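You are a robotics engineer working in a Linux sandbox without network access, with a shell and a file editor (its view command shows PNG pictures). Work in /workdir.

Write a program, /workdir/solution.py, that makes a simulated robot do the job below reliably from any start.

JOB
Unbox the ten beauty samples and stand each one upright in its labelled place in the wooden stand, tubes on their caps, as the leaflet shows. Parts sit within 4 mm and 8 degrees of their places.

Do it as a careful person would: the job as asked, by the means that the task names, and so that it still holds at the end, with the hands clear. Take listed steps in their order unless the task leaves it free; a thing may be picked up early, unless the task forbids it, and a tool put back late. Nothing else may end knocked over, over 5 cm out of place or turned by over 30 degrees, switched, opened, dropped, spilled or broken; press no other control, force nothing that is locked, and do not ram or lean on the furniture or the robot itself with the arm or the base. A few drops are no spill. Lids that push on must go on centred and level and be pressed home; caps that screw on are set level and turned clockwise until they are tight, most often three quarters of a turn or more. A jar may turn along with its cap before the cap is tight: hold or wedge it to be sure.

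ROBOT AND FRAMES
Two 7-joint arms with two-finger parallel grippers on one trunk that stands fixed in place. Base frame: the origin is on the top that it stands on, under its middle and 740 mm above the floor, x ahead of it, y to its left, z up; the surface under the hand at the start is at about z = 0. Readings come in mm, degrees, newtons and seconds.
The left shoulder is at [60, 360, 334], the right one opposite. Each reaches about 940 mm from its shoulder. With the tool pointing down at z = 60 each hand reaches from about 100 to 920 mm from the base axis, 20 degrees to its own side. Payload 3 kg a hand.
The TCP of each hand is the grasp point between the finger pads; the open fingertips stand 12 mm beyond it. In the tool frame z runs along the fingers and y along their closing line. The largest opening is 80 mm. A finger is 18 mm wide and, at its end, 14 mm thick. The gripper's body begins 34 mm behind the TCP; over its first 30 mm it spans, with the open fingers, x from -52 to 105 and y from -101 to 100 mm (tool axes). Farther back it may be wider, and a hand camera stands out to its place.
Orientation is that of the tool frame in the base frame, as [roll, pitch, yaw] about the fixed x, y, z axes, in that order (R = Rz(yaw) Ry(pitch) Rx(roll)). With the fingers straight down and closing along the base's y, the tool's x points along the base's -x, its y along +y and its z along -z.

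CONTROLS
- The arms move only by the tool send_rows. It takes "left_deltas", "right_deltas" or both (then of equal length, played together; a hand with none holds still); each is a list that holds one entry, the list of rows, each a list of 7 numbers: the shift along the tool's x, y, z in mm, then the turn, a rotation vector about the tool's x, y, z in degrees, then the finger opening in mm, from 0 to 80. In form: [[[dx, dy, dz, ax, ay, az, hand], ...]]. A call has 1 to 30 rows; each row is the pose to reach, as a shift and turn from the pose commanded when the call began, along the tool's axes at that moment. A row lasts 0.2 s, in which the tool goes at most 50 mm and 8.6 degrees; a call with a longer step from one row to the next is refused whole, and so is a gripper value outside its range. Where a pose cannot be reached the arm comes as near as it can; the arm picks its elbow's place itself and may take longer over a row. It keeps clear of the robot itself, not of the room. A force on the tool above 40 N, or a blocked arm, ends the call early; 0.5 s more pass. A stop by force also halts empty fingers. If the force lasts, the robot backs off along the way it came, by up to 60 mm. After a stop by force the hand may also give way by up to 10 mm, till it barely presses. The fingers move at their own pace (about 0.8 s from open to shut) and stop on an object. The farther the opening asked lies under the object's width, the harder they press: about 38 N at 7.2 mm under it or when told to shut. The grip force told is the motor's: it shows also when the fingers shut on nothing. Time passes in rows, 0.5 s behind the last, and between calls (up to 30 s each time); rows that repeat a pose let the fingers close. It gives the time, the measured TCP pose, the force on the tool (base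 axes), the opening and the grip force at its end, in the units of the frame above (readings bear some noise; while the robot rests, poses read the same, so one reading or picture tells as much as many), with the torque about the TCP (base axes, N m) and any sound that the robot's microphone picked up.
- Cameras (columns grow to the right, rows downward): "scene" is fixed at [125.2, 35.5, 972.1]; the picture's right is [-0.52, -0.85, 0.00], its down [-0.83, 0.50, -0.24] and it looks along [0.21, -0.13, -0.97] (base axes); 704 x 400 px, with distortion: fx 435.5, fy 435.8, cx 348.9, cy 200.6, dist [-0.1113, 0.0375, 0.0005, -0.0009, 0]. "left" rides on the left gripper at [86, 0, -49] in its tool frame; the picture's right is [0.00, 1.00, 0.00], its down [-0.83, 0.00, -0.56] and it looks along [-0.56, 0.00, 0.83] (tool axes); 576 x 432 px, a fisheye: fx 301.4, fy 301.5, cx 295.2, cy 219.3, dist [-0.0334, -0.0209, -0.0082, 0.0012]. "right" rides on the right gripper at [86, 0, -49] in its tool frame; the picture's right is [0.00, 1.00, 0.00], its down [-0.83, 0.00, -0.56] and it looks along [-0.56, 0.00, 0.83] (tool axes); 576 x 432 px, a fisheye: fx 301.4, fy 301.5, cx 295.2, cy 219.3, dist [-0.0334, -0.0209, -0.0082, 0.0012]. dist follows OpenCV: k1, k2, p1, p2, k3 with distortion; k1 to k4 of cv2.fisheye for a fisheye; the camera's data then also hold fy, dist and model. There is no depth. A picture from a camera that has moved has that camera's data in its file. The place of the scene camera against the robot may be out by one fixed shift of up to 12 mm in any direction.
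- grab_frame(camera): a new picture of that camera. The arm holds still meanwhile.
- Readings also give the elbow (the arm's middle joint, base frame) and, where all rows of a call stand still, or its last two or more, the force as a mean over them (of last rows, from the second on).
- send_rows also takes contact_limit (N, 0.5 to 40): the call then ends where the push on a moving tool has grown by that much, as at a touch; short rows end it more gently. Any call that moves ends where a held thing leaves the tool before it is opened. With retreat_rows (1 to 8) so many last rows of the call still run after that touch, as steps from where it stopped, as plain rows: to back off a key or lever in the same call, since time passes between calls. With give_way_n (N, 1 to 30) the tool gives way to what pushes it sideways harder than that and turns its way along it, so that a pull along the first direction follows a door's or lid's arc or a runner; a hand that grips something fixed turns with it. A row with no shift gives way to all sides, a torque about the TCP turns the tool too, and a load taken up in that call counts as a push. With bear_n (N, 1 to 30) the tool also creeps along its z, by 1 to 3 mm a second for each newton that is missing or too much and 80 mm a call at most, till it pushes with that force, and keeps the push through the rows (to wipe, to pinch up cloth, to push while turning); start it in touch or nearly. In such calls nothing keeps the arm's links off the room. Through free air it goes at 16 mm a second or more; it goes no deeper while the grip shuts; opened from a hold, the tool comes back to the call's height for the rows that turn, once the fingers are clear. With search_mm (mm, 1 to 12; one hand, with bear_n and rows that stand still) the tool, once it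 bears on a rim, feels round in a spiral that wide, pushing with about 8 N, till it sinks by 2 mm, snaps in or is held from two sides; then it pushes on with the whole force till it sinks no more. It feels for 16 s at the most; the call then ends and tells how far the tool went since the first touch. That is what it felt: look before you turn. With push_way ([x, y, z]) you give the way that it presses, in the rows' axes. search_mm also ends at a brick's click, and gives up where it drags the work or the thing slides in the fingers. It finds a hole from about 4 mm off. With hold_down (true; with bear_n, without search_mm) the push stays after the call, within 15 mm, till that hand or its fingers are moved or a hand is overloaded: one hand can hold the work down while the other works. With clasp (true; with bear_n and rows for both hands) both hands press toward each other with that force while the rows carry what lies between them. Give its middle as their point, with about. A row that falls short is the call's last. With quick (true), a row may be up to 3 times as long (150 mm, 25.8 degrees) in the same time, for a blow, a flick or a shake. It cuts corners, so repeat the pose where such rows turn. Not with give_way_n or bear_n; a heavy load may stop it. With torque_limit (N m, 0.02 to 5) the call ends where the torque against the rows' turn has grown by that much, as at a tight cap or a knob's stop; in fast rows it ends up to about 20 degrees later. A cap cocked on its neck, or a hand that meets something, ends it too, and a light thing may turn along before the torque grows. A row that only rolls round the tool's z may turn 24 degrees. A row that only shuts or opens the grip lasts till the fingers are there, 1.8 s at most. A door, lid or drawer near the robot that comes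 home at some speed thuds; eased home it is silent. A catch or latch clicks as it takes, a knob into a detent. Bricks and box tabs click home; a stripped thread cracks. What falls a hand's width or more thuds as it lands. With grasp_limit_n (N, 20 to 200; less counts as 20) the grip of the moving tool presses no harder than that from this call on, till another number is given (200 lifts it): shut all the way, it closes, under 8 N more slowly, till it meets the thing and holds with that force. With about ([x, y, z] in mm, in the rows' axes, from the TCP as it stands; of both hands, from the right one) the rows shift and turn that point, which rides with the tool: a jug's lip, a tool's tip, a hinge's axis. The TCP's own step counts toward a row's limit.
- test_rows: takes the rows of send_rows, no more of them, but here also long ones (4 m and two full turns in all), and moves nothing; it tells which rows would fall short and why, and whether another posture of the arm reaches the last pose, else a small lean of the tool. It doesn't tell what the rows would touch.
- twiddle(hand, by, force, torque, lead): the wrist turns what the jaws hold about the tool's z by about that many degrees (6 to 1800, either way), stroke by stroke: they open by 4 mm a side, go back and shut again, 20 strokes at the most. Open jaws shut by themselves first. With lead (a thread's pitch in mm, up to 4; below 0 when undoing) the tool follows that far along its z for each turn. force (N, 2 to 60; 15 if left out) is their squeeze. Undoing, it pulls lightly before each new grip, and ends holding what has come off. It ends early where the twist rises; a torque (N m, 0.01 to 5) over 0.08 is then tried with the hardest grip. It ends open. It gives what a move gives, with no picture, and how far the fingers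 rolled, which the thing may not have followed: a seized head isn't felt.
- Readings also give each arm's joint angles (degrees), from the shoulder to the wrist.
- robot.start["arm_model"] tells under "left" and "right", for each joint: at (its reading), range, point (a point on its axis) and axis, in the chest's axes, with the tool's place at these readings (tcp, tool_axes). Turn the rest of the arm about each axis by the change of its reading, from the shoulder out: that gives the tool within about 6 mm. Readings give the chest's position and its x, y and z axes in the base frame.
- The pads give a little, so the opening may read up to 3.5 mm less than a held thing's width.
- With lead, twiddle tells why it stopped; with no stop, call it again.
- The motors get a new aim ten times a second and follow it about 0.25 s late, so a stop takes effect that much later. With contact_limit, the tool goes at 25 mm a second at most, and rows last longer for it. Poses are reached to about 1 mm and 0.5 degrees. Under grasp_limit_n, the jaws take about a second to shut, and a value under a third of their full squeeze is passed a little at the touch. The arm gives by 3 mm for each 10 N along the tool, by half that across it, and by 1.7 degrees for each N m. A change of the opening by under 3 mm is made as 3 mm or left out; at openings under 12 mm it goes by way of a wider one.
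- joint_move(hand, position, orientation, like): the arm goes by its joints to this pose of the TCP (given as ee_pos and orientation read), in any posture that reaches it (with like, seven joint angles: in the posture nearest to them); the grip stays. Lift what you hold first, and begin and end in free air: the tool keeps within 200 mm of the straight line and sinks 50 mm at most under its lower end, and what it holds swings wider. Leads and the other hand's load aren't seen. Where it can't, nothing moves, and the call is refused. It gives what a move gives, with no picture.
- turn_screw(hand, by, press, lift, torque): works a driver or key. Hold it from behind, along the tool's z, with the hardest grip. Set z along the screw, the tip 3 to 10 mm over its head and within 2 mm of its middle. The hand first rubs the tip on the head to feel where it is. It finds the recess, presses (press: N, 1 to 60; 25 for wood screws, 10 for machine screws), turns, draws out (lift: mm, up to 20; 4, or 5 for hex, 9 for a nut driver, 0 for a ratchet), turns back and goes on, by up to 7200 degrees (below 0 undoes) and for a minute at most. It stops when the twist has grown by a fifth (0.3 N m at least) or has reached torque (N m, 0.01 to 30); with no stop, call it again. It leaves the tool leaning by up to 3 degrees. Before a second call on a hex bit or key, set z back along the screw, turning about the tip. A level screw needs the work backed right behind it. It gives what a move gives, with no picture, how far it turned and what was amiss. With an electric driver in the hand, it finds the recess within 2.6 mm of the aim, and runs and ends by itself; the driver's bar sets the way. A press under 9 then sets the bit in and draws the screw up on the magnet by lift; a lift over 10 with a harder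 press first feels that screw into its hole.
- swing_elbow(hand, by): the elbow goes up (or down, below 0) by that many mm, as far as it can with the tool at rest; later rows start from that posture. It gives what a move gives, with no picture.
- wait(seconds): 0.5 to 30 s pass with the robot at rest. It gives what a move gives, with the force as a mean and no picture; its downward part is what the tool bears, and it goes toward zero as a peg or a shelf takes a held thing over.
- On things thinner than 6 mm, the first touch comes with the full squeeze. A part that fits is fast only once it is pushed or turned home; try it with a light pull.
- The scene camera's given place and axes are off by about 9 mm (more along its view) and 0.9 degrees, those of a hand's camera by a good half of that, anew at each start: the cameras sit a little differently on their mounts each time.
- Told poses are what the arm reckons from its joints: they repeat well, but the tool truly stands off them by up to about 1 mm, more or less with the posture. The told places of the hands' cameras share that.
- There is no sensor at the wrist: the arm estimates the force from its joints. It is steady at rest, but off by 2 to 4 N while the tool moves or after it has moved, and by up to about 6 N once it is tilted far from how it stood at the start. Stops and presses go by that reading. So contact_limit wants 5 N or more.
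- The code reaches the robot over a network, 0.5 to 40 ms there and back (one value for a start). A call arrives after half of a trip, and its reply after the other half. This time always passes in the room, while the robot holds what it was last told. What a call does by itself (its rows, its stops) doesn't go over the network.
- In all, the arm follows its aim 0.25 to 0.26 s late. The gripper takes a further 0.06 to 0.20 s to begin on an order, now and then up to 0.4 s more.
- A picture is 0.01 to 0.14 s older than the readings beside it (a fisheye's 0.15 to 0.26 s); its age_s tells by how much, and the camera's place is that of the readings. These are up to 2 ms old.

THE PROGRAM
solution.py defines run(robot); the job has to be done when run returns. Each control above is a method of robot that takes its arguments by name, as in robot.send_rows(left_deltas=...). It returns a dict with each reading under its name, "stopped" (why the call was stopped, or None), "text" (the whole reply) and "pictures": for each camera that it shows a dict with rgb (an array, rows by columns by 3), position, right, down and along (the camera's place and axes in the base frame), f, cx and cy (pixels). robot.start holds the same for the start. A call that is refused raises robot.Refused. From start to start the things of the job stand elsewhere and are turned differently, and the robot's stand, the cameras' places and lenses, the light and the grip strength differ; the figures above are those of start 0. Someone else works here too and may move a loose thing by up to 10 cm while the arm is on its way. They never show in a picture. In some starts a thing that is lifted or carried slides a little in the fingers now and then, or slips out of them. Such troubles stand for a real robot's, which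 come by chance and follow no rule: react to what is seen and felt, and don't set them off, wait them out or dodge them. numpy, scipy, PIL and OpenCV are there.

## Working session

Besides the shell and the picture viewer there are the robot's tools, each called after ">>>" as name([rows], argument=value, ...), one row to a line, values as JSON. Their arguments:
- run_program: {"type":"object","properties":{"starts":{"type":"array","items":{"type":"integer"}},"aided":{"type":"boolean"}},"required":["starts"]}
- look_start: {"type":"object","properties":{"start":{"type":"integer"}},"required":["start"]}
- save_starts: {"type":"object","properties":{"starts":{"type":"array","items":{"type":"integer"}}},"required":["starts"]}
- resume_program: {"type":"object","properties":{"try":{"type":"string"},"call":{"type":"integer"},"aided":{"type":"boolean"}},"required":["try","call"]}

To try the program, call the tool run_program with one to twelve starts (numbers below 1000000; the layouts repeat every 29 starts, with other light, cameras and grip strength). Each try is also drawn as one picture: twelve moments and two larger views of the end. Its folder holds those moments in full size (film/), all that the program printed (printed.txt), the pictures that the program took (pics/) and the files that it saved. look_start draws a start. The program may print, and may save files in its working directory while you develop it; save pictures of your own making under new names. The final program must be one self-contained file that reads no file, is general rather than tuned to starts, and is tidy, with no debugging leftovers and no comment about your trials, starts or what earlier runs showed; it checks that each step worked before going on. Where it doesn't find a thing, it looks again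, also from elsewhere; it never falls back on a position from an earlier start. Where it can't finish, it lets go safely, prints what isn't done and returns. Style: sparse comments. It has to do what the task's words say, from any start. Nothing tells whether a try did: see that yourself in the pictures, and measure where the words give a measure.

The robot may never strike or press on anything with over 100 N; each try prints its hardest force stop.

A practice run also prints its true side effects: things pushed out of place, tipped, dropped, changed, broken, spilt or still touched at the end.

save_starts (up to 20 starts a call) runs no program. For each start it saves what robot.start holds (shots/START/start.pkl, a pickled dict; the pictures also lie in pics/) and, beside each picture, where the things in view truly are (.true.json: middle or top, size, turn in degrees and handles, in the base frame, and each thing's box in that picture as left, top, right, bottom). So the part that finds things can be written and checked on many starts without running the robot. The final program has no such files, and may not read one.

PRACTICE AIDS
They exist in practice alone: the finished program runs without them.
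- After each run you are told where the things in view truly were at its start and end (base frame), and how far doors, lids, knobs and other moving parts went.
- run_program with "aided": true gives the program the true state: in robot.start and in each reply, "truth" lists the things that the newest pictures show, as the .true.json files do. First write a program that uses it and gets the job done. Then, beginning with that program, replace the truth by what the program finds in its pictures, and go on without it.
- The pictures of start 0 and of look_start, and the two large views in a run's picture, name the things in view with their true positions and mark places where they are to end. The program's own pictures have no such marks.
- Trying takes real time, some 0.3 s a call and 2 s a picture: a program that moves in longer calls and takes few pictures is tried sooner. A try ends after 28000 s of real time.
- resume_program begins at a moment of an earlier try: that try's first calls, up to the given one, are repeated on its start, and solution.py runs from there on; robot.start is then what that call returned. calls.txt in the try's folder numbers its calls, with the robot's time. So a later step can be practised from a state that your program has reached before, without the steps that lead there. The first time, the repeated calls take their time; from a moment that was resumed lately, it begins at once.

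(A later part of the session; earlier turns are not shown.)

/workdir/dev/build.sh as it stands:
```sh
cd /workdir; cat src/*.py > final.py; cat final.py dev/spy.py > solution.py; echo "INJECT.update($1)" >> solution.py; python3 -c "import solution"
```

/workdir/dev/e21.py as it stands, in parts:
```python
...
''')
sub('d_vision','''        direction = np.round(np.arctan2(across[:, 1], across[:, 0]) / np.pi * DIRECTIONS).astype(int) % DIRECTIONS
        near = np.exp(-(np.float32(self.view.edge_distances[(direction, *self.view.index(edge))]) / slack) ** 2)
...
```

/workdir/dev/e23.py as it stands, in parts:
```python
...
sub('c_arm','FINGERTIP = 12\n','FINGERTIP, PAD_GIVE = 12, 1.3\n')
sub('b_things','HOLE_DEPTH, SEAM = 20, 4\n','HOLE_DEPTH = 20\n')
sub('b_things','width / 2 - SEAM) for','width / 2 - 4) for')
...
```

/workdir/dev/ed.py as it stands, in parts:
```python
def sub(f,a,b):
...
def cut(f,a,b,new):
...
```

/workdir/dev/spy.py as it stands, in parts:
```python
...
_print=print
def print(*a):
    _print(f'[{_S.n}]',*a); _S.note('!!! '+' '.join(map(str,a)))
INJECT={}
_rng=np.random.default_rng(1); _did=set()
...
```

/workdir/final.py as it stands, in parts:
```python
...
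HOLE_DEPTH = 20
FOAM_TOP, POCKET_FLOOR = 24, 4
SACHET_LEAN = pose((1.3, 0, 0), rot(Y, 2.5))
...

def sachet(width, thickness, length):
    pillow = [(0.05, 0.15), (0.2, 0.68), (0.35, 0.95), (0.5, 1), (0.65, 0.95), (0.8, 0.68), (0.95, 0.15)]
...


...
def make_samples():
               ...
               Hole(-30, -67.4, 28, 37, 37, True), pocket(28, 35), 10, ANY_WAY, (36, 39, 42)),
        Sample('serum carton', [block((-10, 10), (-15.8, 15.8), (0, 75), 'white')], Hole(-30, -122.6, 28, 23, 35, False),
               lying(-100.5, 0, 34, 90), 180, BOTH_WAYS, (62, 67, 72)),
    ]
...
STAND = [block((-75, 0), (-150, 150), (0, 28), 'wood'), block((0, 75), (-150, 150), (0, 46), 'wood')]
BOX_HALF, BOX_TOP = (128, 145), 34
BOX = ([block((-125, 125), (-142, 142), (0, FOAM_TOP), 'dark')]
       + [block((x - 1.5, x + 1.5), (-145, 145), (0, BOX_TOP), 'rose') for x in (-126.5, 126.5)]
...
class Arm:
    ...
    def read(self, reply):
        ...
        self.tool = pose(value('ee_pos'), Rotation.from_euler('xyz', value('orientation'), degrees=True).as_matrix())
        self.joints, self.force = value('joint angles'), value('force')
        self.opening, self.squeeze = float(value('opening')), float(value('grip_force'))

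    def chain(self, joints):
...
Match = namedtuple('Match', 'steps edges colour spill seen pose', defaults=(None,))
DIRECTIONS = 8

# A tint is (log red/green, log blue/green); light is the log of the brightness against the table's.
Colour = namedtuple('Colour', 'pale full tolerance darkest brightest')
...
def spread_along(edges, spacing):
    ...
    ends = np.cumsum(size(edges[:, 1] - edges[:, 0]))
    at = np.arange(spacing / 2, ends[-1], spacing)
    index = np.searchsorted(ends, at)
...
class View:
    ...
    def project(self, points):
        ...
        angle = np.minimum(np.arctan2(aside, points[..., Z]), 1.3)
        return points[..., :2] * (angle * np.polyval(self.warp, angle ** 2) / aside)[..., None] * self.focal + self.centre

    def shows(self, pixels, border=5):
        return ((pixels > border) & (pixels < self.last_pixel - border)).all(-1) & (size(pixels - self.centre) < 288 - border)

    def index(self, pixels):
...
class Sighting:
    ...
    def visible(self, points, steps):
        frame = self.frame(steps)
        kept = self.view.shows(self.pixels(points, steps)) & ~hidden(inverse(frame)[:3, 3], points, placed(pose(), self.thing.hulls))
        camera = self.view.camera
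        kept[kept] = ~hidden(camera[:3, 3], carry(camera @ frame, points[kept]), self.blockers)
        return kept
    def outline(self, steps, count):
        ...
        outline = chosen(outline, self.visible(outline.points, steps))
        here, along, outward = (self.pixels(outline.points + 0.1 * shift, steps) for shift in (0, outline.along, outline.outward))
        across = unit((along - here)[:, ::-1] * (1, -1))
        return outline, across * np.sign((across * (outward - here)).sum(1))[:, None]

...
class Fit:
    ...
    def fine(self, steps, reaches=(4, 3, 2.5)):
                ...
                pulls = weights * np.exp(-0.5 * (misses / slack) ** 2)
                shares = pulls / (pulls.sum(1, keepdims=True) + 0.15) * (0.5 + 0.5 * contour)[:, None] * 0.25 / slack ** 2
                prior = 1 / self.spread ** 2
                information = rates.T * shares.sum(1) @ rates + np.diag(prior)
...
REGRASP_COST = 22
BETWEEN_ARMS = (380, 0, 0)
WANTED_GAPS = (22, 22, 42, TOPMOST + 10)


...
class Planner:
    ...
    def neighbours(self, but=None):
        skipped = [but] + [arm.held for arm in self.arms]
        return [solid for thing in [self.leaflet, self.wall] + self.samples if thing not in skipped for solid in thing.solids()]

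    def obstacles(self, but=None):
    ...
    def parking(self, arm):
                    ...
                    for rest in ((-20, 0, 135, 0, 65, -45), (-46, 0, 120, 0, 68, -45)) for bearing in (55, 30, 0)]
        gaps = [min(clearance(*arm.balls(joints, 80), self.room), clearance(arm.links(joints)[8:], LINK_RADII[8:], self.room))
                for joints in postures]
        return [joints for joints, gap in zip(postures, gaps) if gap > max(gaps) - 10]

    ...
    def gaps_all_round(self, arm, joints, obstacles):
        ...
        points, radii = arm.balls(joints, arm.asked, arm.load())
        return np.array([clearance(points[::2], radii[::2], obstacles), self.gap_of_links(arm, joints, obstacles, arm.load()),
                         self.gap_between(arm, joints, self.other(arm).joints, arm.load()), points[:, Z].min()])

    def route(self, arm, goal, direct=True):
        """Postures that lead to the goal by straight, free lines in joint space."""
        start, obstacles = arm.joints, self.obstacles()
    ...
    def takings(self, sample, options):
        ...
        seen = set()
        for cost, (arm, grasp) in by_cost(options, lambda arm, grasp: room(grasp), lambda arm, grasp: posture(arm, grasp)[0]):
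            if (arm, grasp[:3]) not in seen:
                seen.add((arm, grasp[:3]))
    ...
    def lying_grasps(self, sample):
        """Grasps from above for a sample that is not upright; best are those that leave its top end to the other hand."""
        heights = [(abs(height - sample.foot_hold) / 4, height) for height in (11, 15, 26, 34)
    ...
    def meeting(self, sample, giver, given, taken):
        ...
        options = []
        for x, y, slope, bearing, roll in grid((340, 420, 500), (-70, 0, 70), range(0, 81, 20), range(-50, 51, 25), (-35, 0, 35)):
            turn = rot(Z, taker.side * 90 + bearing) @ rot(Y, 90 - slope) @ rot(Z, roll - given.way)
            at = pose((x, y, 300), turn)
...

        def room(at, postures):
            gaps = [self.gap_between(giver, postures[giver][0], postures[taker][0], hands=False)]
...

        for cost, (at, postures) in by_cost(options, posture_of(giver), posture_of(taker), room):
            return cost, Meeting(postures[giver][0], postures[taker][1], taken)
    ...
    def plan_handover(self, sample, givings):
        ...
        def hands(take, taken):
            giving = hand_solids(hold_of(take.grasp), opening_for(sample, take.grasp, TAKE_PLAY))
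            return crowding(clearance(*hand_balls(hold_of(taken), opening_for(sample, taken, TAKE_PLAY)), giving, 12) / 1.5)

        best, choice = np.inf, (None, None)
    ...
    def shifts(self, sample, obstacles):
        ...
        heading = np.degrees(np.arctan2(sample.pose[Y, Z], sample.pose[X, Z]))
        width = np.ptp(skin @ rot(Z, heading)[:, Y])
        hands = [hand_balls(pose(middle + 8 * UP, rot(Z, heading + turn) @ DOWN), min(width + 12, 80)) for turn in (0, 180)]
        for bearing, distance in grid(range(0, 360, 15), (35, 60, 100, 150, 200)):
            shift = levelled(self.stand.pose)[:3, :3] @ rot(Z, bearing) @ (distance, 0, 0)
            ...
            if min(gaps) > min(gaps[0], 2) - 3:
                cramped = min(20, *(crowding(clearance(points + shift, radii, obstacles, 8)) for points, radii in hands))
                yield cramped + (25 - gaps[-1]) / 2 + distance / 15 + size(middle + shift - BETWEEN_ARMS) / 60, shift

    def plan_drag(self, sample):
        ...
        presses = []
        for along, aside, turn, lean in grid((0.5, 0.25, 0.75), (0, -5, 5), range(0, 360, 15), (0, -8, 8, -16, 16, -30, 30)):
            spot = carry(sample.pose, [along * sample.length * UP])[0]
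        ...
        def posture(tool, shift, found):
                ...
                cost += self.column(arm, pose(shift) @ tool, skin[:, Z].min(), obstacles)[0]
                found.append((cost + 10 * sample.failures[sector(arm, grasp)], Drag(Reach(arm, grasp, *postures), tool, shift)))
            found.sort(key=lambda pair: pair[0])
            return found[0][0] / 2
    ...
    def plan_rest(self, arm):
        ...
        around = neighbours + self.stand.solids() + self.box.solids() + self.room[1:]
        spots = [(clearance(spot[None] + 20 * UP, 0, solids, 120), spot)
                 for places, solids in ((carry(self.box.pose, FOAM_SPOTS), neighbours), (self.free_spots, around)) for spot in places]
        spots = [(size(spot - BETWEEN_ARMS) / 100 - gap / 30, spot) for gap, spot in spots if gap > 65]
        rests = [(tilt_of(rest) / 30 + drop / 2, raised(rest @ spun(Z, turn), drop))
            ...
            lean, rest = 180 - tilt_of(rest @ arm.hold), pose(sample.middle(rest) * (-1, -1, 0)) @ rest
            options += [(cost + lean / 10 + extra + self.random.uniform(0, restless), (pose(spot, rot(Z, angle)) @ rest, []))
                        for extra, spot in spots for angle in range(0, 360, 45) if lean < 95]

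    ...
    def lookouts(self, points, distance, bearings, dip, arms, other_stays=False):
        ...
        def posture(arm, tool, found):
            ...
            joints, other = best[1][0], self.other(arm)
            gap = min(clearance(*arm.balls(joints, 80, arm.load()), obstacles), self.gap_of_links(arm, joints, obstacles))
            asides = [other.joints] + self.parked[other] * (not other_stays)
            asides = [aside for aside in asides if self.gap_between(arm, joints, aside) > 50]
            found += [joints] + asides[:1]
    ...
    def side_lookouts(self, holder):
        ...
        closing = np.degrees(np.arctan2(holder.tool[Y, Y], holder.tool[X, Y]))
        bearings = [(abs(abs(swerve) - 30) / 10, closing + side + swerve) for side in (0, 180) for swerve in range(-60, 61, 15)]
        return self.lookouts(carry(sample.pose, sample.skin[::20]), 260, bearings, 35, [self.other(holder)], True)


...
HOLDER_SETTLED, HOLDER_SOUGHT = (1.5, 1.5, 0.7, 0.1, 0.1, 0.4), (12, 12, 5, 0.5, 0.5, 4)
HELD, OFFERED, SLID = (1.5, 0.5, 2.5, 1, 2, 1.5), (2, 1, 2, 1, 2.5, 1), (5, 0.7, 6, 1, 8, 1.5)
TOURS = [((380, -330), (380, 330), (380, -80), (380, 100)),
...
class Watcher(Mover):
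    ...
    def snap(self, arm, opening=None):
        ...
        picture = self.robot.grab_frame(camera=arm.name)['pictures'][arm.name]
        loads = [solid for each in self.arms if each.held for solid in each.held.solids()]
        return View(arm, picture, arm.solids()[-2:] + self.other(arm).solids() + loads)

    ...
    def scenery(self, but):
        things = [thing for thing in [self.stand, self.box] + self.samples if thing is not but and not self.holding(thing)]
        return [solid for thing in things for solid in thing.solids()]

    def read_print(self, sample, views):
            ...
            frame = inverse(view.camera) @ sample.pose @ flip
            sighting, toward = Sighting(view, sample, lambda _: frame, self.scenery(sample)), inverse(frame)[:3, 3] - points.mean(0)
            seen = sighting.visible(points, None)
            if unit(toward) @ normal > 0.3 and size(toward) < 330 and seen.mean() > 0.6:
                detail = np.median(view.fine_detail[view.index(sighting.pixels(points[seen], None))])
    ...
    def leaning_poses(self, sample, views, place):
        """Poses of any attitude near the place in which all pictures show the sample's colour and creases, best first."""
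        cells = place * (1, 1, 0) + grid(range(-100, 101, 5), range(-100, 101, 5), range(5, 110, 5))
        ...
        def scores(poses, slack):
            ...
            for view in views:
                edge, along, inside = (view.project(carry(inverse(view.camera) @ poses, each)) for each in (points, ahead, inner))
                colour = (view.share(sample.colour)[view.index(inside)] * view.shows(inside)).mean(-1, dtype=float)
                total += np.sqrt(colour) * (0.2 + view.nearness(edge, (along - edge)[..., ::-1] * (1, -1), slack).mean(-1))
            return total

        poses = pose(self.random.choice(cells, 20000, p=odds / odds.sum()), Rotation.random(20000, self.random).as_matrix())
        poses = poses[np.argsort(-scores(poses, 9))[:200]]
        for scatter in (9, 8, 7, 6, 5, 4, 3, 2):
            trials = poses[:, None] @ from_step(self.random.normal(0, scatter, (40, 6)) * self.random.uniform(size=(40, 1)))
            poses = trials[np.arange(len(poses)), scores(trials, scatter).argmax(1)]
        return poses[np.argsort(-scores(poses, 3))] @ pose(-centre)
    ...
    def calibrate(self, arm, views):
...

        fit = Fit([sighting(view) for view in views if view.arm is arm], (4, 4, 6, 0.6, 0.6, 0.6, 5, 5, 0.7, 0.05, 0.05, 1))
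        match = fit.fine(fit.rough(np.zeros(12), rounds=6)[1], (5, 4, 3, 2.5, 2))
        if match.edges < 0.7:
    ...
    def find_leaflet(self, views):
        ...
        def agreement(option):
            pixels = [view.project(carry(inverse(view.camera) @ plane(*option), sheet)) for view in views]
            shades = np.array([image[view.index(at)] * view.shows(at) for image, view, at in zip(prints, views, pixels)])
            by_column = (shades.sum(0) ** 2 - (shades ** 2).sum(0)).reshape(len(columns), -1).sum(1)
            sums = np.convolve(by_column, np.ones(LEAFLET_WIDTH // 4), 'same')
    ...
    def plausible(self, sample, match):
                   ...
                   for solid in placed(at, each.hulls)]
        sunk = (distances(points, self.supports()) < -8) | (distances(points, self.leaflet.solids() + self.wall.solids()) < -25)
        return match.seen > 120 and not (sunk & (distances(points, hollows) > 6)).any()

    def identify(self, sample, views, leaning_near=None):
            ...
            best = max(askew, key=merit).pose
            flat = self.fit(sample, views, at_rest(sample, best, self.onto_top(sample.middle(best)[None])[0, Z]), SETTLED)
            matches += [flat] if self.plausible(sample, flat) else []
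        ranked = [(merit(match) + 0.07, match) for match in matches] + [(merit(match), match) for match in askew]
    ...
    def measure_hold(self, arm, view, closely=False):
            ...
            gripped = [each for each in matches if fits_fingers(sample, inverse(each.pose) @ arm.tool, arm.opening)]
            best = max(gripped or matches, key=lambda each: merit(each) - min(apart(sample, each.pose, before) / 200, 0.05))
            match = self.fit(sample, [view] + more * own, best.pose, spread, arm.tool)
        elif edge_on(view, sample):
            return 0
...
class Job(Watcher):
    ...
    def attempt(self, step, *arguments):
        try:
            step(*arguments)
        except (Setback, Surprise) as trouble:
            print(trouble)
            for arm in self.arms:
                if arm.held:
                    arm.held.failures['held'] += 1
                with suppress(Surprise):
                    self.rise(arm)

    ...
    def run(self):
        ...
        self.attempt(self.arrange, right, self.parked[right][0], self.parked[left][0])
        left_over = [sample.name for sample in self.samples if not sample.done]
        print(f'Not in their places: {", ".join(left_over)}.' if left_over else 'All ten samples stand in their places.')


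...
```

```bash
cd /workdir; cat > dev/e27.py <<'E'
from ed import *
sub('b_things',"""        Sample('serum carton', [block((-10, 10), (-15.8, 15.8), (0, 75), 'white')], Hole(-30, -122.6, 28, 23, 35, False),
               lying(""","""        Sample('serum carton', [block((-10, 10), (-15.8, 15.8), (0, 75), 'white')],
               Hole(-30, -122.6, 28, 23, 35, False), lying(""")
sub('b_things',"BOX_HALF, BOX_TOP = (128, 145), 34\n","")
sub('b_things',"FOAM_TOP, POCKET_FLOOR = 24, 4","BOX_TOP, FOAM_TOP, POCKET_FLOOR = 34, 24, 4")
sub('c_arm',"""        self.joints, self.force = value('joint angles'), value('force')
        self.opening, self.squeeze = float(value('opening')), float(value('grip_force'))
""","""        self.joints, self.opening = value('joint angles'), float(value('opening'))
""")
sub('d_vision',"""        return points[..., :2] * (angle * np.polyval(self.warp, angle ** 2) / aside)[..., None] * self.focal + self.centre
""","""        scale = angle * np.polyval(self.warp, angle ** 2) / aside
        return points[..., :2] * scale[..., None] * self.focal + self.centre
""")
sub('d_vision',"""        return ((pixels > border) & (pixels < self.last_pixel - border)).all(-1) & (size(pixels - self.centre) < 288 - border)
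""","""        in_frame = ((pixels > border) & (pixels < self.last_pixel - border)).all(-1)
        return in_frame & (size(pixels - self.centre) < LENS_RADIUS - border)
""")
sub('d_vision',"DIRECTIONS = 8\n","DIRECTIONS = 8\nLENS_RADIUS = 288\n")
sub('d_vision',"""        frame = self.frame(steps)
        kept = self.view.shows(self.pixels(points, steps)) & ~hidden(inverse(frame)[:3, 3], points, placed(pose(), self.thing.hulls))
        camera = self.view.camera
""","""        frame, camera = self.frame(steps), self.view.camera
        kept = self.view.shows(self.pixels(points, steps))
        kept &= ~hidden(inverse(frame)[:3, 3], points, placed(pose(), self.thing.hulls))
""")
sub('d_vision',"""        here, along, outward = (self.pixels(outline.points + 0.1 * shift, steps) for shift in (0, outline.along, outline.outward))
""","""        here, along, outward = (self.pixels(outline.points + 0.1 * shift, steps)
                                for shift in (0, outline.along, outline.outward))
""")
sub('d_vision',"""                shares = pulls / (pulls.sum(1, keepdims=True) + 0.15) * (0.5 + 0.5 * contour)[:, None] * 0.25 / slack ** 2
""","""                shares = pulls / (pulls.sum(1, keepdims=True) + 0.15) * (1 + contour)[:, None] / (8 * slack ** 2)
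""")
sub('e_plan',"""        return [solid for thing in [self.leaflet, self.wall] + self.samples if thing not in skipped for solid in thing.solids()]
""","""        return solids_of(thing for thing in [self.leaflet, self.wall] + self.samples if thing not in skipped)
""")
sub('b_things',"""def sachet(width""","""def solids_of(things):
    return [solid for thing in things for solid in thing.solids()]


def sachet(width""")
sub('e_plan',"""        gaps = [min(clearance(*arm.balls(joints, 80), self.room), clearance(arm.links(joints)[8:], LINK_RADII[8:], self.room))
                for joints in postures]
""","""        gaps = [min(clearance(*arm.balls(joints, 80), self.room),
                    clearance(arm.links(joints)[8:], LINK_RADII[8:], self.room)) for joints in postures]
""")
sub('e_plan',"""        return np.array([clearance(points[::2], radii[::2], obstacles), self.gap_of_links(arm, joints, obstacles, arm.load()),
                         self.gap_between(arm, joints, self.other(arm).joints, arm.load()), points[:, Z].min()])
""","""        return np.array([clearance(points[::2], radii[::2], obstacles),
                         self.gap_of_links(arm, joints, obstacles, arm.load()),
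                         self.gap_between(arm, joints, self.other(arm).joints, arm.load()),
                         points[:, Z].min()])
""")
sub('e_plan',"""        for cost, (arm, grasp) in by_cost(options, lambda arm, grasp: room(grasp), lambda arm, grasp: posture(arm, grasp)[0]):
""","""        for cost, (arm, grasp) in by_cost(options, lambda _, grasp: room(grasp), lambda *option: posture(*option)[0]):
""")
sub('e_plan','''"""Grasps from above for a sample that is not upright; best are those that leave its top end to the other hand."""''',
 '''"""Grasps from above for a sample that is not upright; the best leave its top end to the other hand."""''')
sub('e_plan',"""        for x, y, slope, bearing, roll in grid((340, 420, 500), (-70, 0, 70), range(0, 81, 20), range(-50, 51, 25), (-35, 0, 35)):
""","""        for x, y, slope, bearing, roll in MEETINGS:
""")
sub('e_plan',"BETWEEN_ARMS = (380, 0, 0)\n","BETWEEN_ARMS = (380, 0, 0)\nMEETINGS = grid((340, 420, 500), (-70, 0, 70), range(0, 81, 20), range(-50, 51, 25), (-35, 0, 35))\n")
sub('e_plan',"        def room(at, postures):","        def room(_, postures):")
sub('e_plan',"        for cost, (at, postures) in by_cost(options, posture_of","        for cost, (_, postures) in by_cost(options, posture_of")
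sub('e_plan',"""            return crowding(clearance(*hand_balls(hold_of(taken), opening_for(sample, taken, TAKE_PLAY)), giving, 12) / 1.5)
""","""            taking = hand_balls(hold_of(taken), opening_for(sample, taken, TAKE_PLAY))
            return crowding(clearance(*taking, giving, 12) / 1.5)
""")
sub('e_plan',"""        width = np.ptp(skin @ rot(Z, heading)[:, Y])
        hands = [hand_balls(pose(middle + 8 * UP, rot(Z, heading + turn) @ DOWN), min(width + 12, 80)) for turn in (0, 180)]
""","""        opening = min(np.ptp(skin @ rot(Z, heading)[:, Y]) + 12, 80)
        hands = [hand_balls(pose(middle + 8 * UP, rot(Z, heading + turn) @ DOWN), opening) for turn in (0, 180)]
""")
sub('e_plan',"""                cramped = min(20, *(crowding(clearance(points + shift, radii, obstacles, 8)) for points, radii in hands))
                yield cramped + (25 - gaps[-1]) / 2 + distance / 15 + size(middle + shift - BETWEEN_ARMS) / 60, shift
""","""                room = max(clearance(points + shift, radii, obstacles, 8) for points, radii in hands)
                far = distance / 15 + size(middle + shift - BETWEEN_ARMS) / 60
                yield min(crowding(room), 20) + (25 - gaps[-1]) / 2 + far, shift
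""")
sub('e_plan',"grid((0.5, 0.25, 0.75), (0, -5, 5), range(0, 360, 15), (0, -8, 8, -16, 16, -30, 30)):","PRESSES:")
sub('e_plan',"WANTED_GAPS =","PRESSES = grid((0.5, 0.25, 0.75), (0, -5, 5), range(0, 360, 15), (0, -8, 8, -16, 16, -30, 30))\nWANTED_GAPS =")
sub('e_plan',"""                found.append((cost + 10 * sample.failures[sector(arm, grasp)], Drag(Reach(arm, grasp, *postures), tool, shift)))
""","""                cost += 10 * sample.failures[sector(arm, grasp)]
                found.append((cost, Drag(Reach(arm, grasp, *postures), tool, shift)))
""")
sub('e_plan',"""        spots = [(clearance(spot[None] + 20 * UP, 0, solids, 120), spot)
                 for places, solids in ((carry(self.box.pose, FOAM_SPOTS), neighbours), (self.free_spots, around)) for spot in places]
""","""        areas = (carry(self.box.pose, FOAM_SPOTS), neighbours), (self.free_spots, around)
        spots = [(clearance(spot[None] + 20 * UP, 0, solids, 120), spot) for area, solids in areas for spot in area]
""")
sub('e_plan',"""            options += [(cost + lean / 10 + extra + self.random.uniform(0, restless), (pose(spot, rot(Z, angle)) @ rest, []))
""","""            cost += lean / 10
            options += [(cost + extra + self.random.uniform(0, restless), (pose(spot, rot(Z, angle)) @ rest, []))
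""")
sub('e_plan',"""            gap = min(clearance(*arm.balls(joints, 80, arm.load()), obstacles), self.gap_of_links(arm, joints, obstacles))
""","""            gap = min(clearance(*arm.balls(joints, 80, arm.load()), obstacles),
                      self.gap_of_links(arm, joints, obstacles))
""")
sub('e_plan',"""        bearings = [(abs(abs(swerve) - 30) / 10, closing + side + swerve) for side in (0, 180) for swerve in range(-60, 61, 15)]
""","""        bearings = [(abs(abs(swerve) - 30) / 10, closing + side + swerve)
                    for side in (0, 180) for swerve in range(-60, 61, 15)]
""")
sub('g_watch',"""        things = [thing for thing in [self.stand, self.box] + self.samples if thing is not but and not self.holding(thing)]
        return [solid for thing in things for solid in thing.solids()]
""","""        things = [self.stand, self.box] + self.samples
        return solids_of(thing for thing in things if thing is not but and not self.holding(thing))
""")
sub('g_watch',"""        loads = [solid for each in self.arms if each.held for solid in each.held.solids()]
""","""        loads = solids_of(each.held for each in self.arms if each.held)
""")
sub('g_watch',"""            sighting, toward = Sighting(view, sample, lambda _: frame, self.scenery(sample)), inverse(frame)[:3, 3] - points.mean(0)
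            seen = sighting.visible(points, None)
""","""            sighting = Sighting(view, sample, lambda _: frame, self.scenery(sample))
            seen, toward = sighting.visible(points, None), inverse(frame)[:3, 3] - points.mean(0)
""")
sub('g_watch','''"""Poses of any attitude near the place in which all pictures show the sample's colour and creases, best first."""''',
 '''"""Poses of any attitude near the place that match the sample's colour and creases, best first."""''')
sub('g_watch',"""                edge, along, inside = (view.project(carry(inverse(view.camera) @ poses, each)) for each in (points, ahead, inner))
                colour = (view.share(sample.colour)[view.index(inside)] * view.shows(inside)).mean(-1, dtype=float)
                total += np.sqrt(colour) * (0.2 + view.nearness(edge, (along - edge)[..., ::-1] * (1, -1), slack).mean(-1))
""","""                frames = inverse(view.camera) @ poses
                edge, along, inside = (view.project(carry(frames, each)) for each in (points, ahead, inner))
                colour = (view.share(sample.colour)[view.index(inside)] * view.shows(inside)).mean(-1, dtype=float)
                near = view.nearness(edge, (along - edge)[..., ::-1] * (1, -1), slack).mean(-1)
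                total += np.sqrt(colour) * (0.2 + near)
""")
sub('g_watch',"""        poses = pose(self.random.choice(cells, 20000, p=odds / odds.sum()), Rotation.random(20000, self.random).as_matrix())
""","""        places = self.random.choice(cells, 20000, p=odds / odds.sum())
        poses = pose(places, Rotation.random(len(places), self.random).as_matrix())
""")
sub('g_watch',"""            trials = poses[:, None] @ from_step(self.random.normal(0, scatter, (40, 6)) * self.random.uniform(size=(40, 1)))
""","""            steps = self.random.normal(0, scatter, (40, 6)) * self.random.uniform(size=(40, 1))
            trials = poses[:, None] @ from_step(steps)
""")
sub('g_watch',"""        fit = Fit([sighting(view) for view in views if view.arm is arm], (4, 4, 6, 0.6, 0.6, 0.6, 5, 5, 0.7, 0.05, 0.05, 1))
""","""        fit = Fit([sighting(view) for view in views if view.arm is arm], MOUNTED + HOLDER_FOUND)
""")
sub('g_watch',"HELD, OFFERED, SLID","MOUNTED, HOLDER_FOUND = (4, 4, 6, 0.6, 0.6, 0.6), (5, 5, 0.7, 0.05, 0.05, 1)\nHELD, OFFERED, SLID")
sub('g_watch',"""            shades = np.array([image[view.index(at)] * view.shows(at) for image, view, at in zip(prints, views, pixels)])
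""","""            shades = np.array([ink[view.index(at)] * view.shows(at) for ink, view, at in zip(prints, views, pixels)])
""")
sub('g_watch',"""(distances(points, self.leaflet.solids() + self.wall.solids()) < -25)
""","""(distances(points, solids_of([self.leaflet, self.wall])) < -25)
""")
sub('g_watch',"""        sunk = (distances(points, self.supports()) < -8) | (distances(points, solids_of([self.leaflet, self.wall])) < -25)
""","""        sunk = distances(points, self.supports()) < -8
        sunk |= distances(points, solids_of([self.leaflet, self.wall])) < -25
""")
sub('g_watch',"""            flat = self.fit(sample, views, at_rest(sample, best, self.onto_top(sample.middle(best)[None])[0, Z]), SETTLED)
""","""            level = self.onto_top(sample.middle(best)[None])[0, Z]
            flat = self.fit(sample, views, at_rest(sample, best, level), SETTLED)
""")
sub('g_watch',"""            best = max(gripped or matches, key=lambda each: merit(each) - min(apart(sample, each.pose, before) / 200, 0.05))
""","""            best = max(gripped or matches,
                       key=lambda each: merit(each) - min(apart(sample, each.pose, before) / 200, 0.05))
""")
sub('h_job',"""        left_over = [sample.name for sample in self.samples if not sample.done]
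        print(f'Not in their places: {", ".join(left_over)}.' if left_over else 'All ten samples stand in their places.')
""","""        left_over = ', '.join(sample.name for sample in self.samples if not sample.done)
        print(f'Not in their places: {left_over}.' if left_over else 'All ten samples stand in their places.')
""")
E
cd dev; ./py e27.py; cd ..; sh dev/build.sh; dev/py dev/lint.py; dev/py dev/t44.py | tail -3; dev/py dev/t41.py 024_start258 508 | tail -2; grep -n "#" final.py
```

```text
unused local lookouts found
unused local posture found
unused arg posture found
2060 lines; >120: 0 >130: 0
025_start266 201 shampoo can [461.  90.  15.] 88 box [305. 125.] right lean 16 [458.39  91.42  44.47] shift [ -0.09 200.     0.  ] takeable True 1.2s
025_start266 499 lipstick [338. -32.   9.] 90 box [305. 125.] left lean 16 [337.95 -34.05  30.44] shift [-33.79  -9.13   0.  ] takeable False 1.1s
025_start266 512 lipstick [338. -32.   9.] 90 box [305. 125.] left lean 16 [338.32 -33.9   30.81] shift [-33.79  -9.13   0.  ] takeable False 1.2s
[ 520. -310.   31.] 140
9.937245845794678
28:# ---------------------------------------------------------------- geometry
211:# ---------------------------------------------------------------- the things
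212:# A thing's frame is at the middle of its foot, with z up and its label facing -x.
357:# ---------------------------------------------------------------- the arms
566:# ---------------------------------------------------------------- fitting shapes to pictures
574:# A tint is (log red/green, log blue/green); light is the log of the brightness against the table's.
652:        # Brightness and two colour differences, weighted so that shadows count for less than colours.
794:        # Print makes thin lines; a true edge parts two areas, with the thing's colour on the inner side.
845:# ---------------------------------------------------------------- planning
847:# way: the turn of the hand about the sample's axis; pitch: its lean about the fingers' closing line.
1326:# ---------------------------------------------------------------- getting about
1392:# ---------------------------------------------------------------- finding and following the things
1394:# How far a pose may be off: along x, y, z in mm, and round them in degrees.
1838:# ---------------------------------------------------------------- the job
```

```bash
cd /workdir; cat > dev/e28.py <<'E'
from ed import *
sub('d_vision',"at = np.arange(spacing / 2, ends[-1], spacing)","at = np.arange(spacing / 2, ends.max(initial=0), spacing)")
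sub('h_job','''        try:
            step(*arguments)
        except (Setback, Surprise) as trouble:
''','''        """A step that fails is reported and leaves the hands raised, ready for another."""
        try:
            step(*arguments)
        except Exception as trouble:
''')
sub('h_job',"with suppress(Surprise):\n                    self.rise","with suppress(Surprise, self.robot.Refused):\n                    self.rise")
E
cd dev; ./py e28.py; cd ..
python3 - <<'E'
s=open('dev/spy.py').read()
s=s.replace("def print(*a):\n","def print(*a):\n    if isinstance(a[0],Exception) and not isinstance(a[0],(Setback,Surprise)): _print('UNEXPECTED'); _tb.print_exc(limit=-4)\n")
open('dev/spy.py','w').write(s)
E
sh dev/build.sh "pick=4,lift=1,kick=3,h=(80,140),**{'from':list(range(2,10))}"
```

```text
(no output)
```

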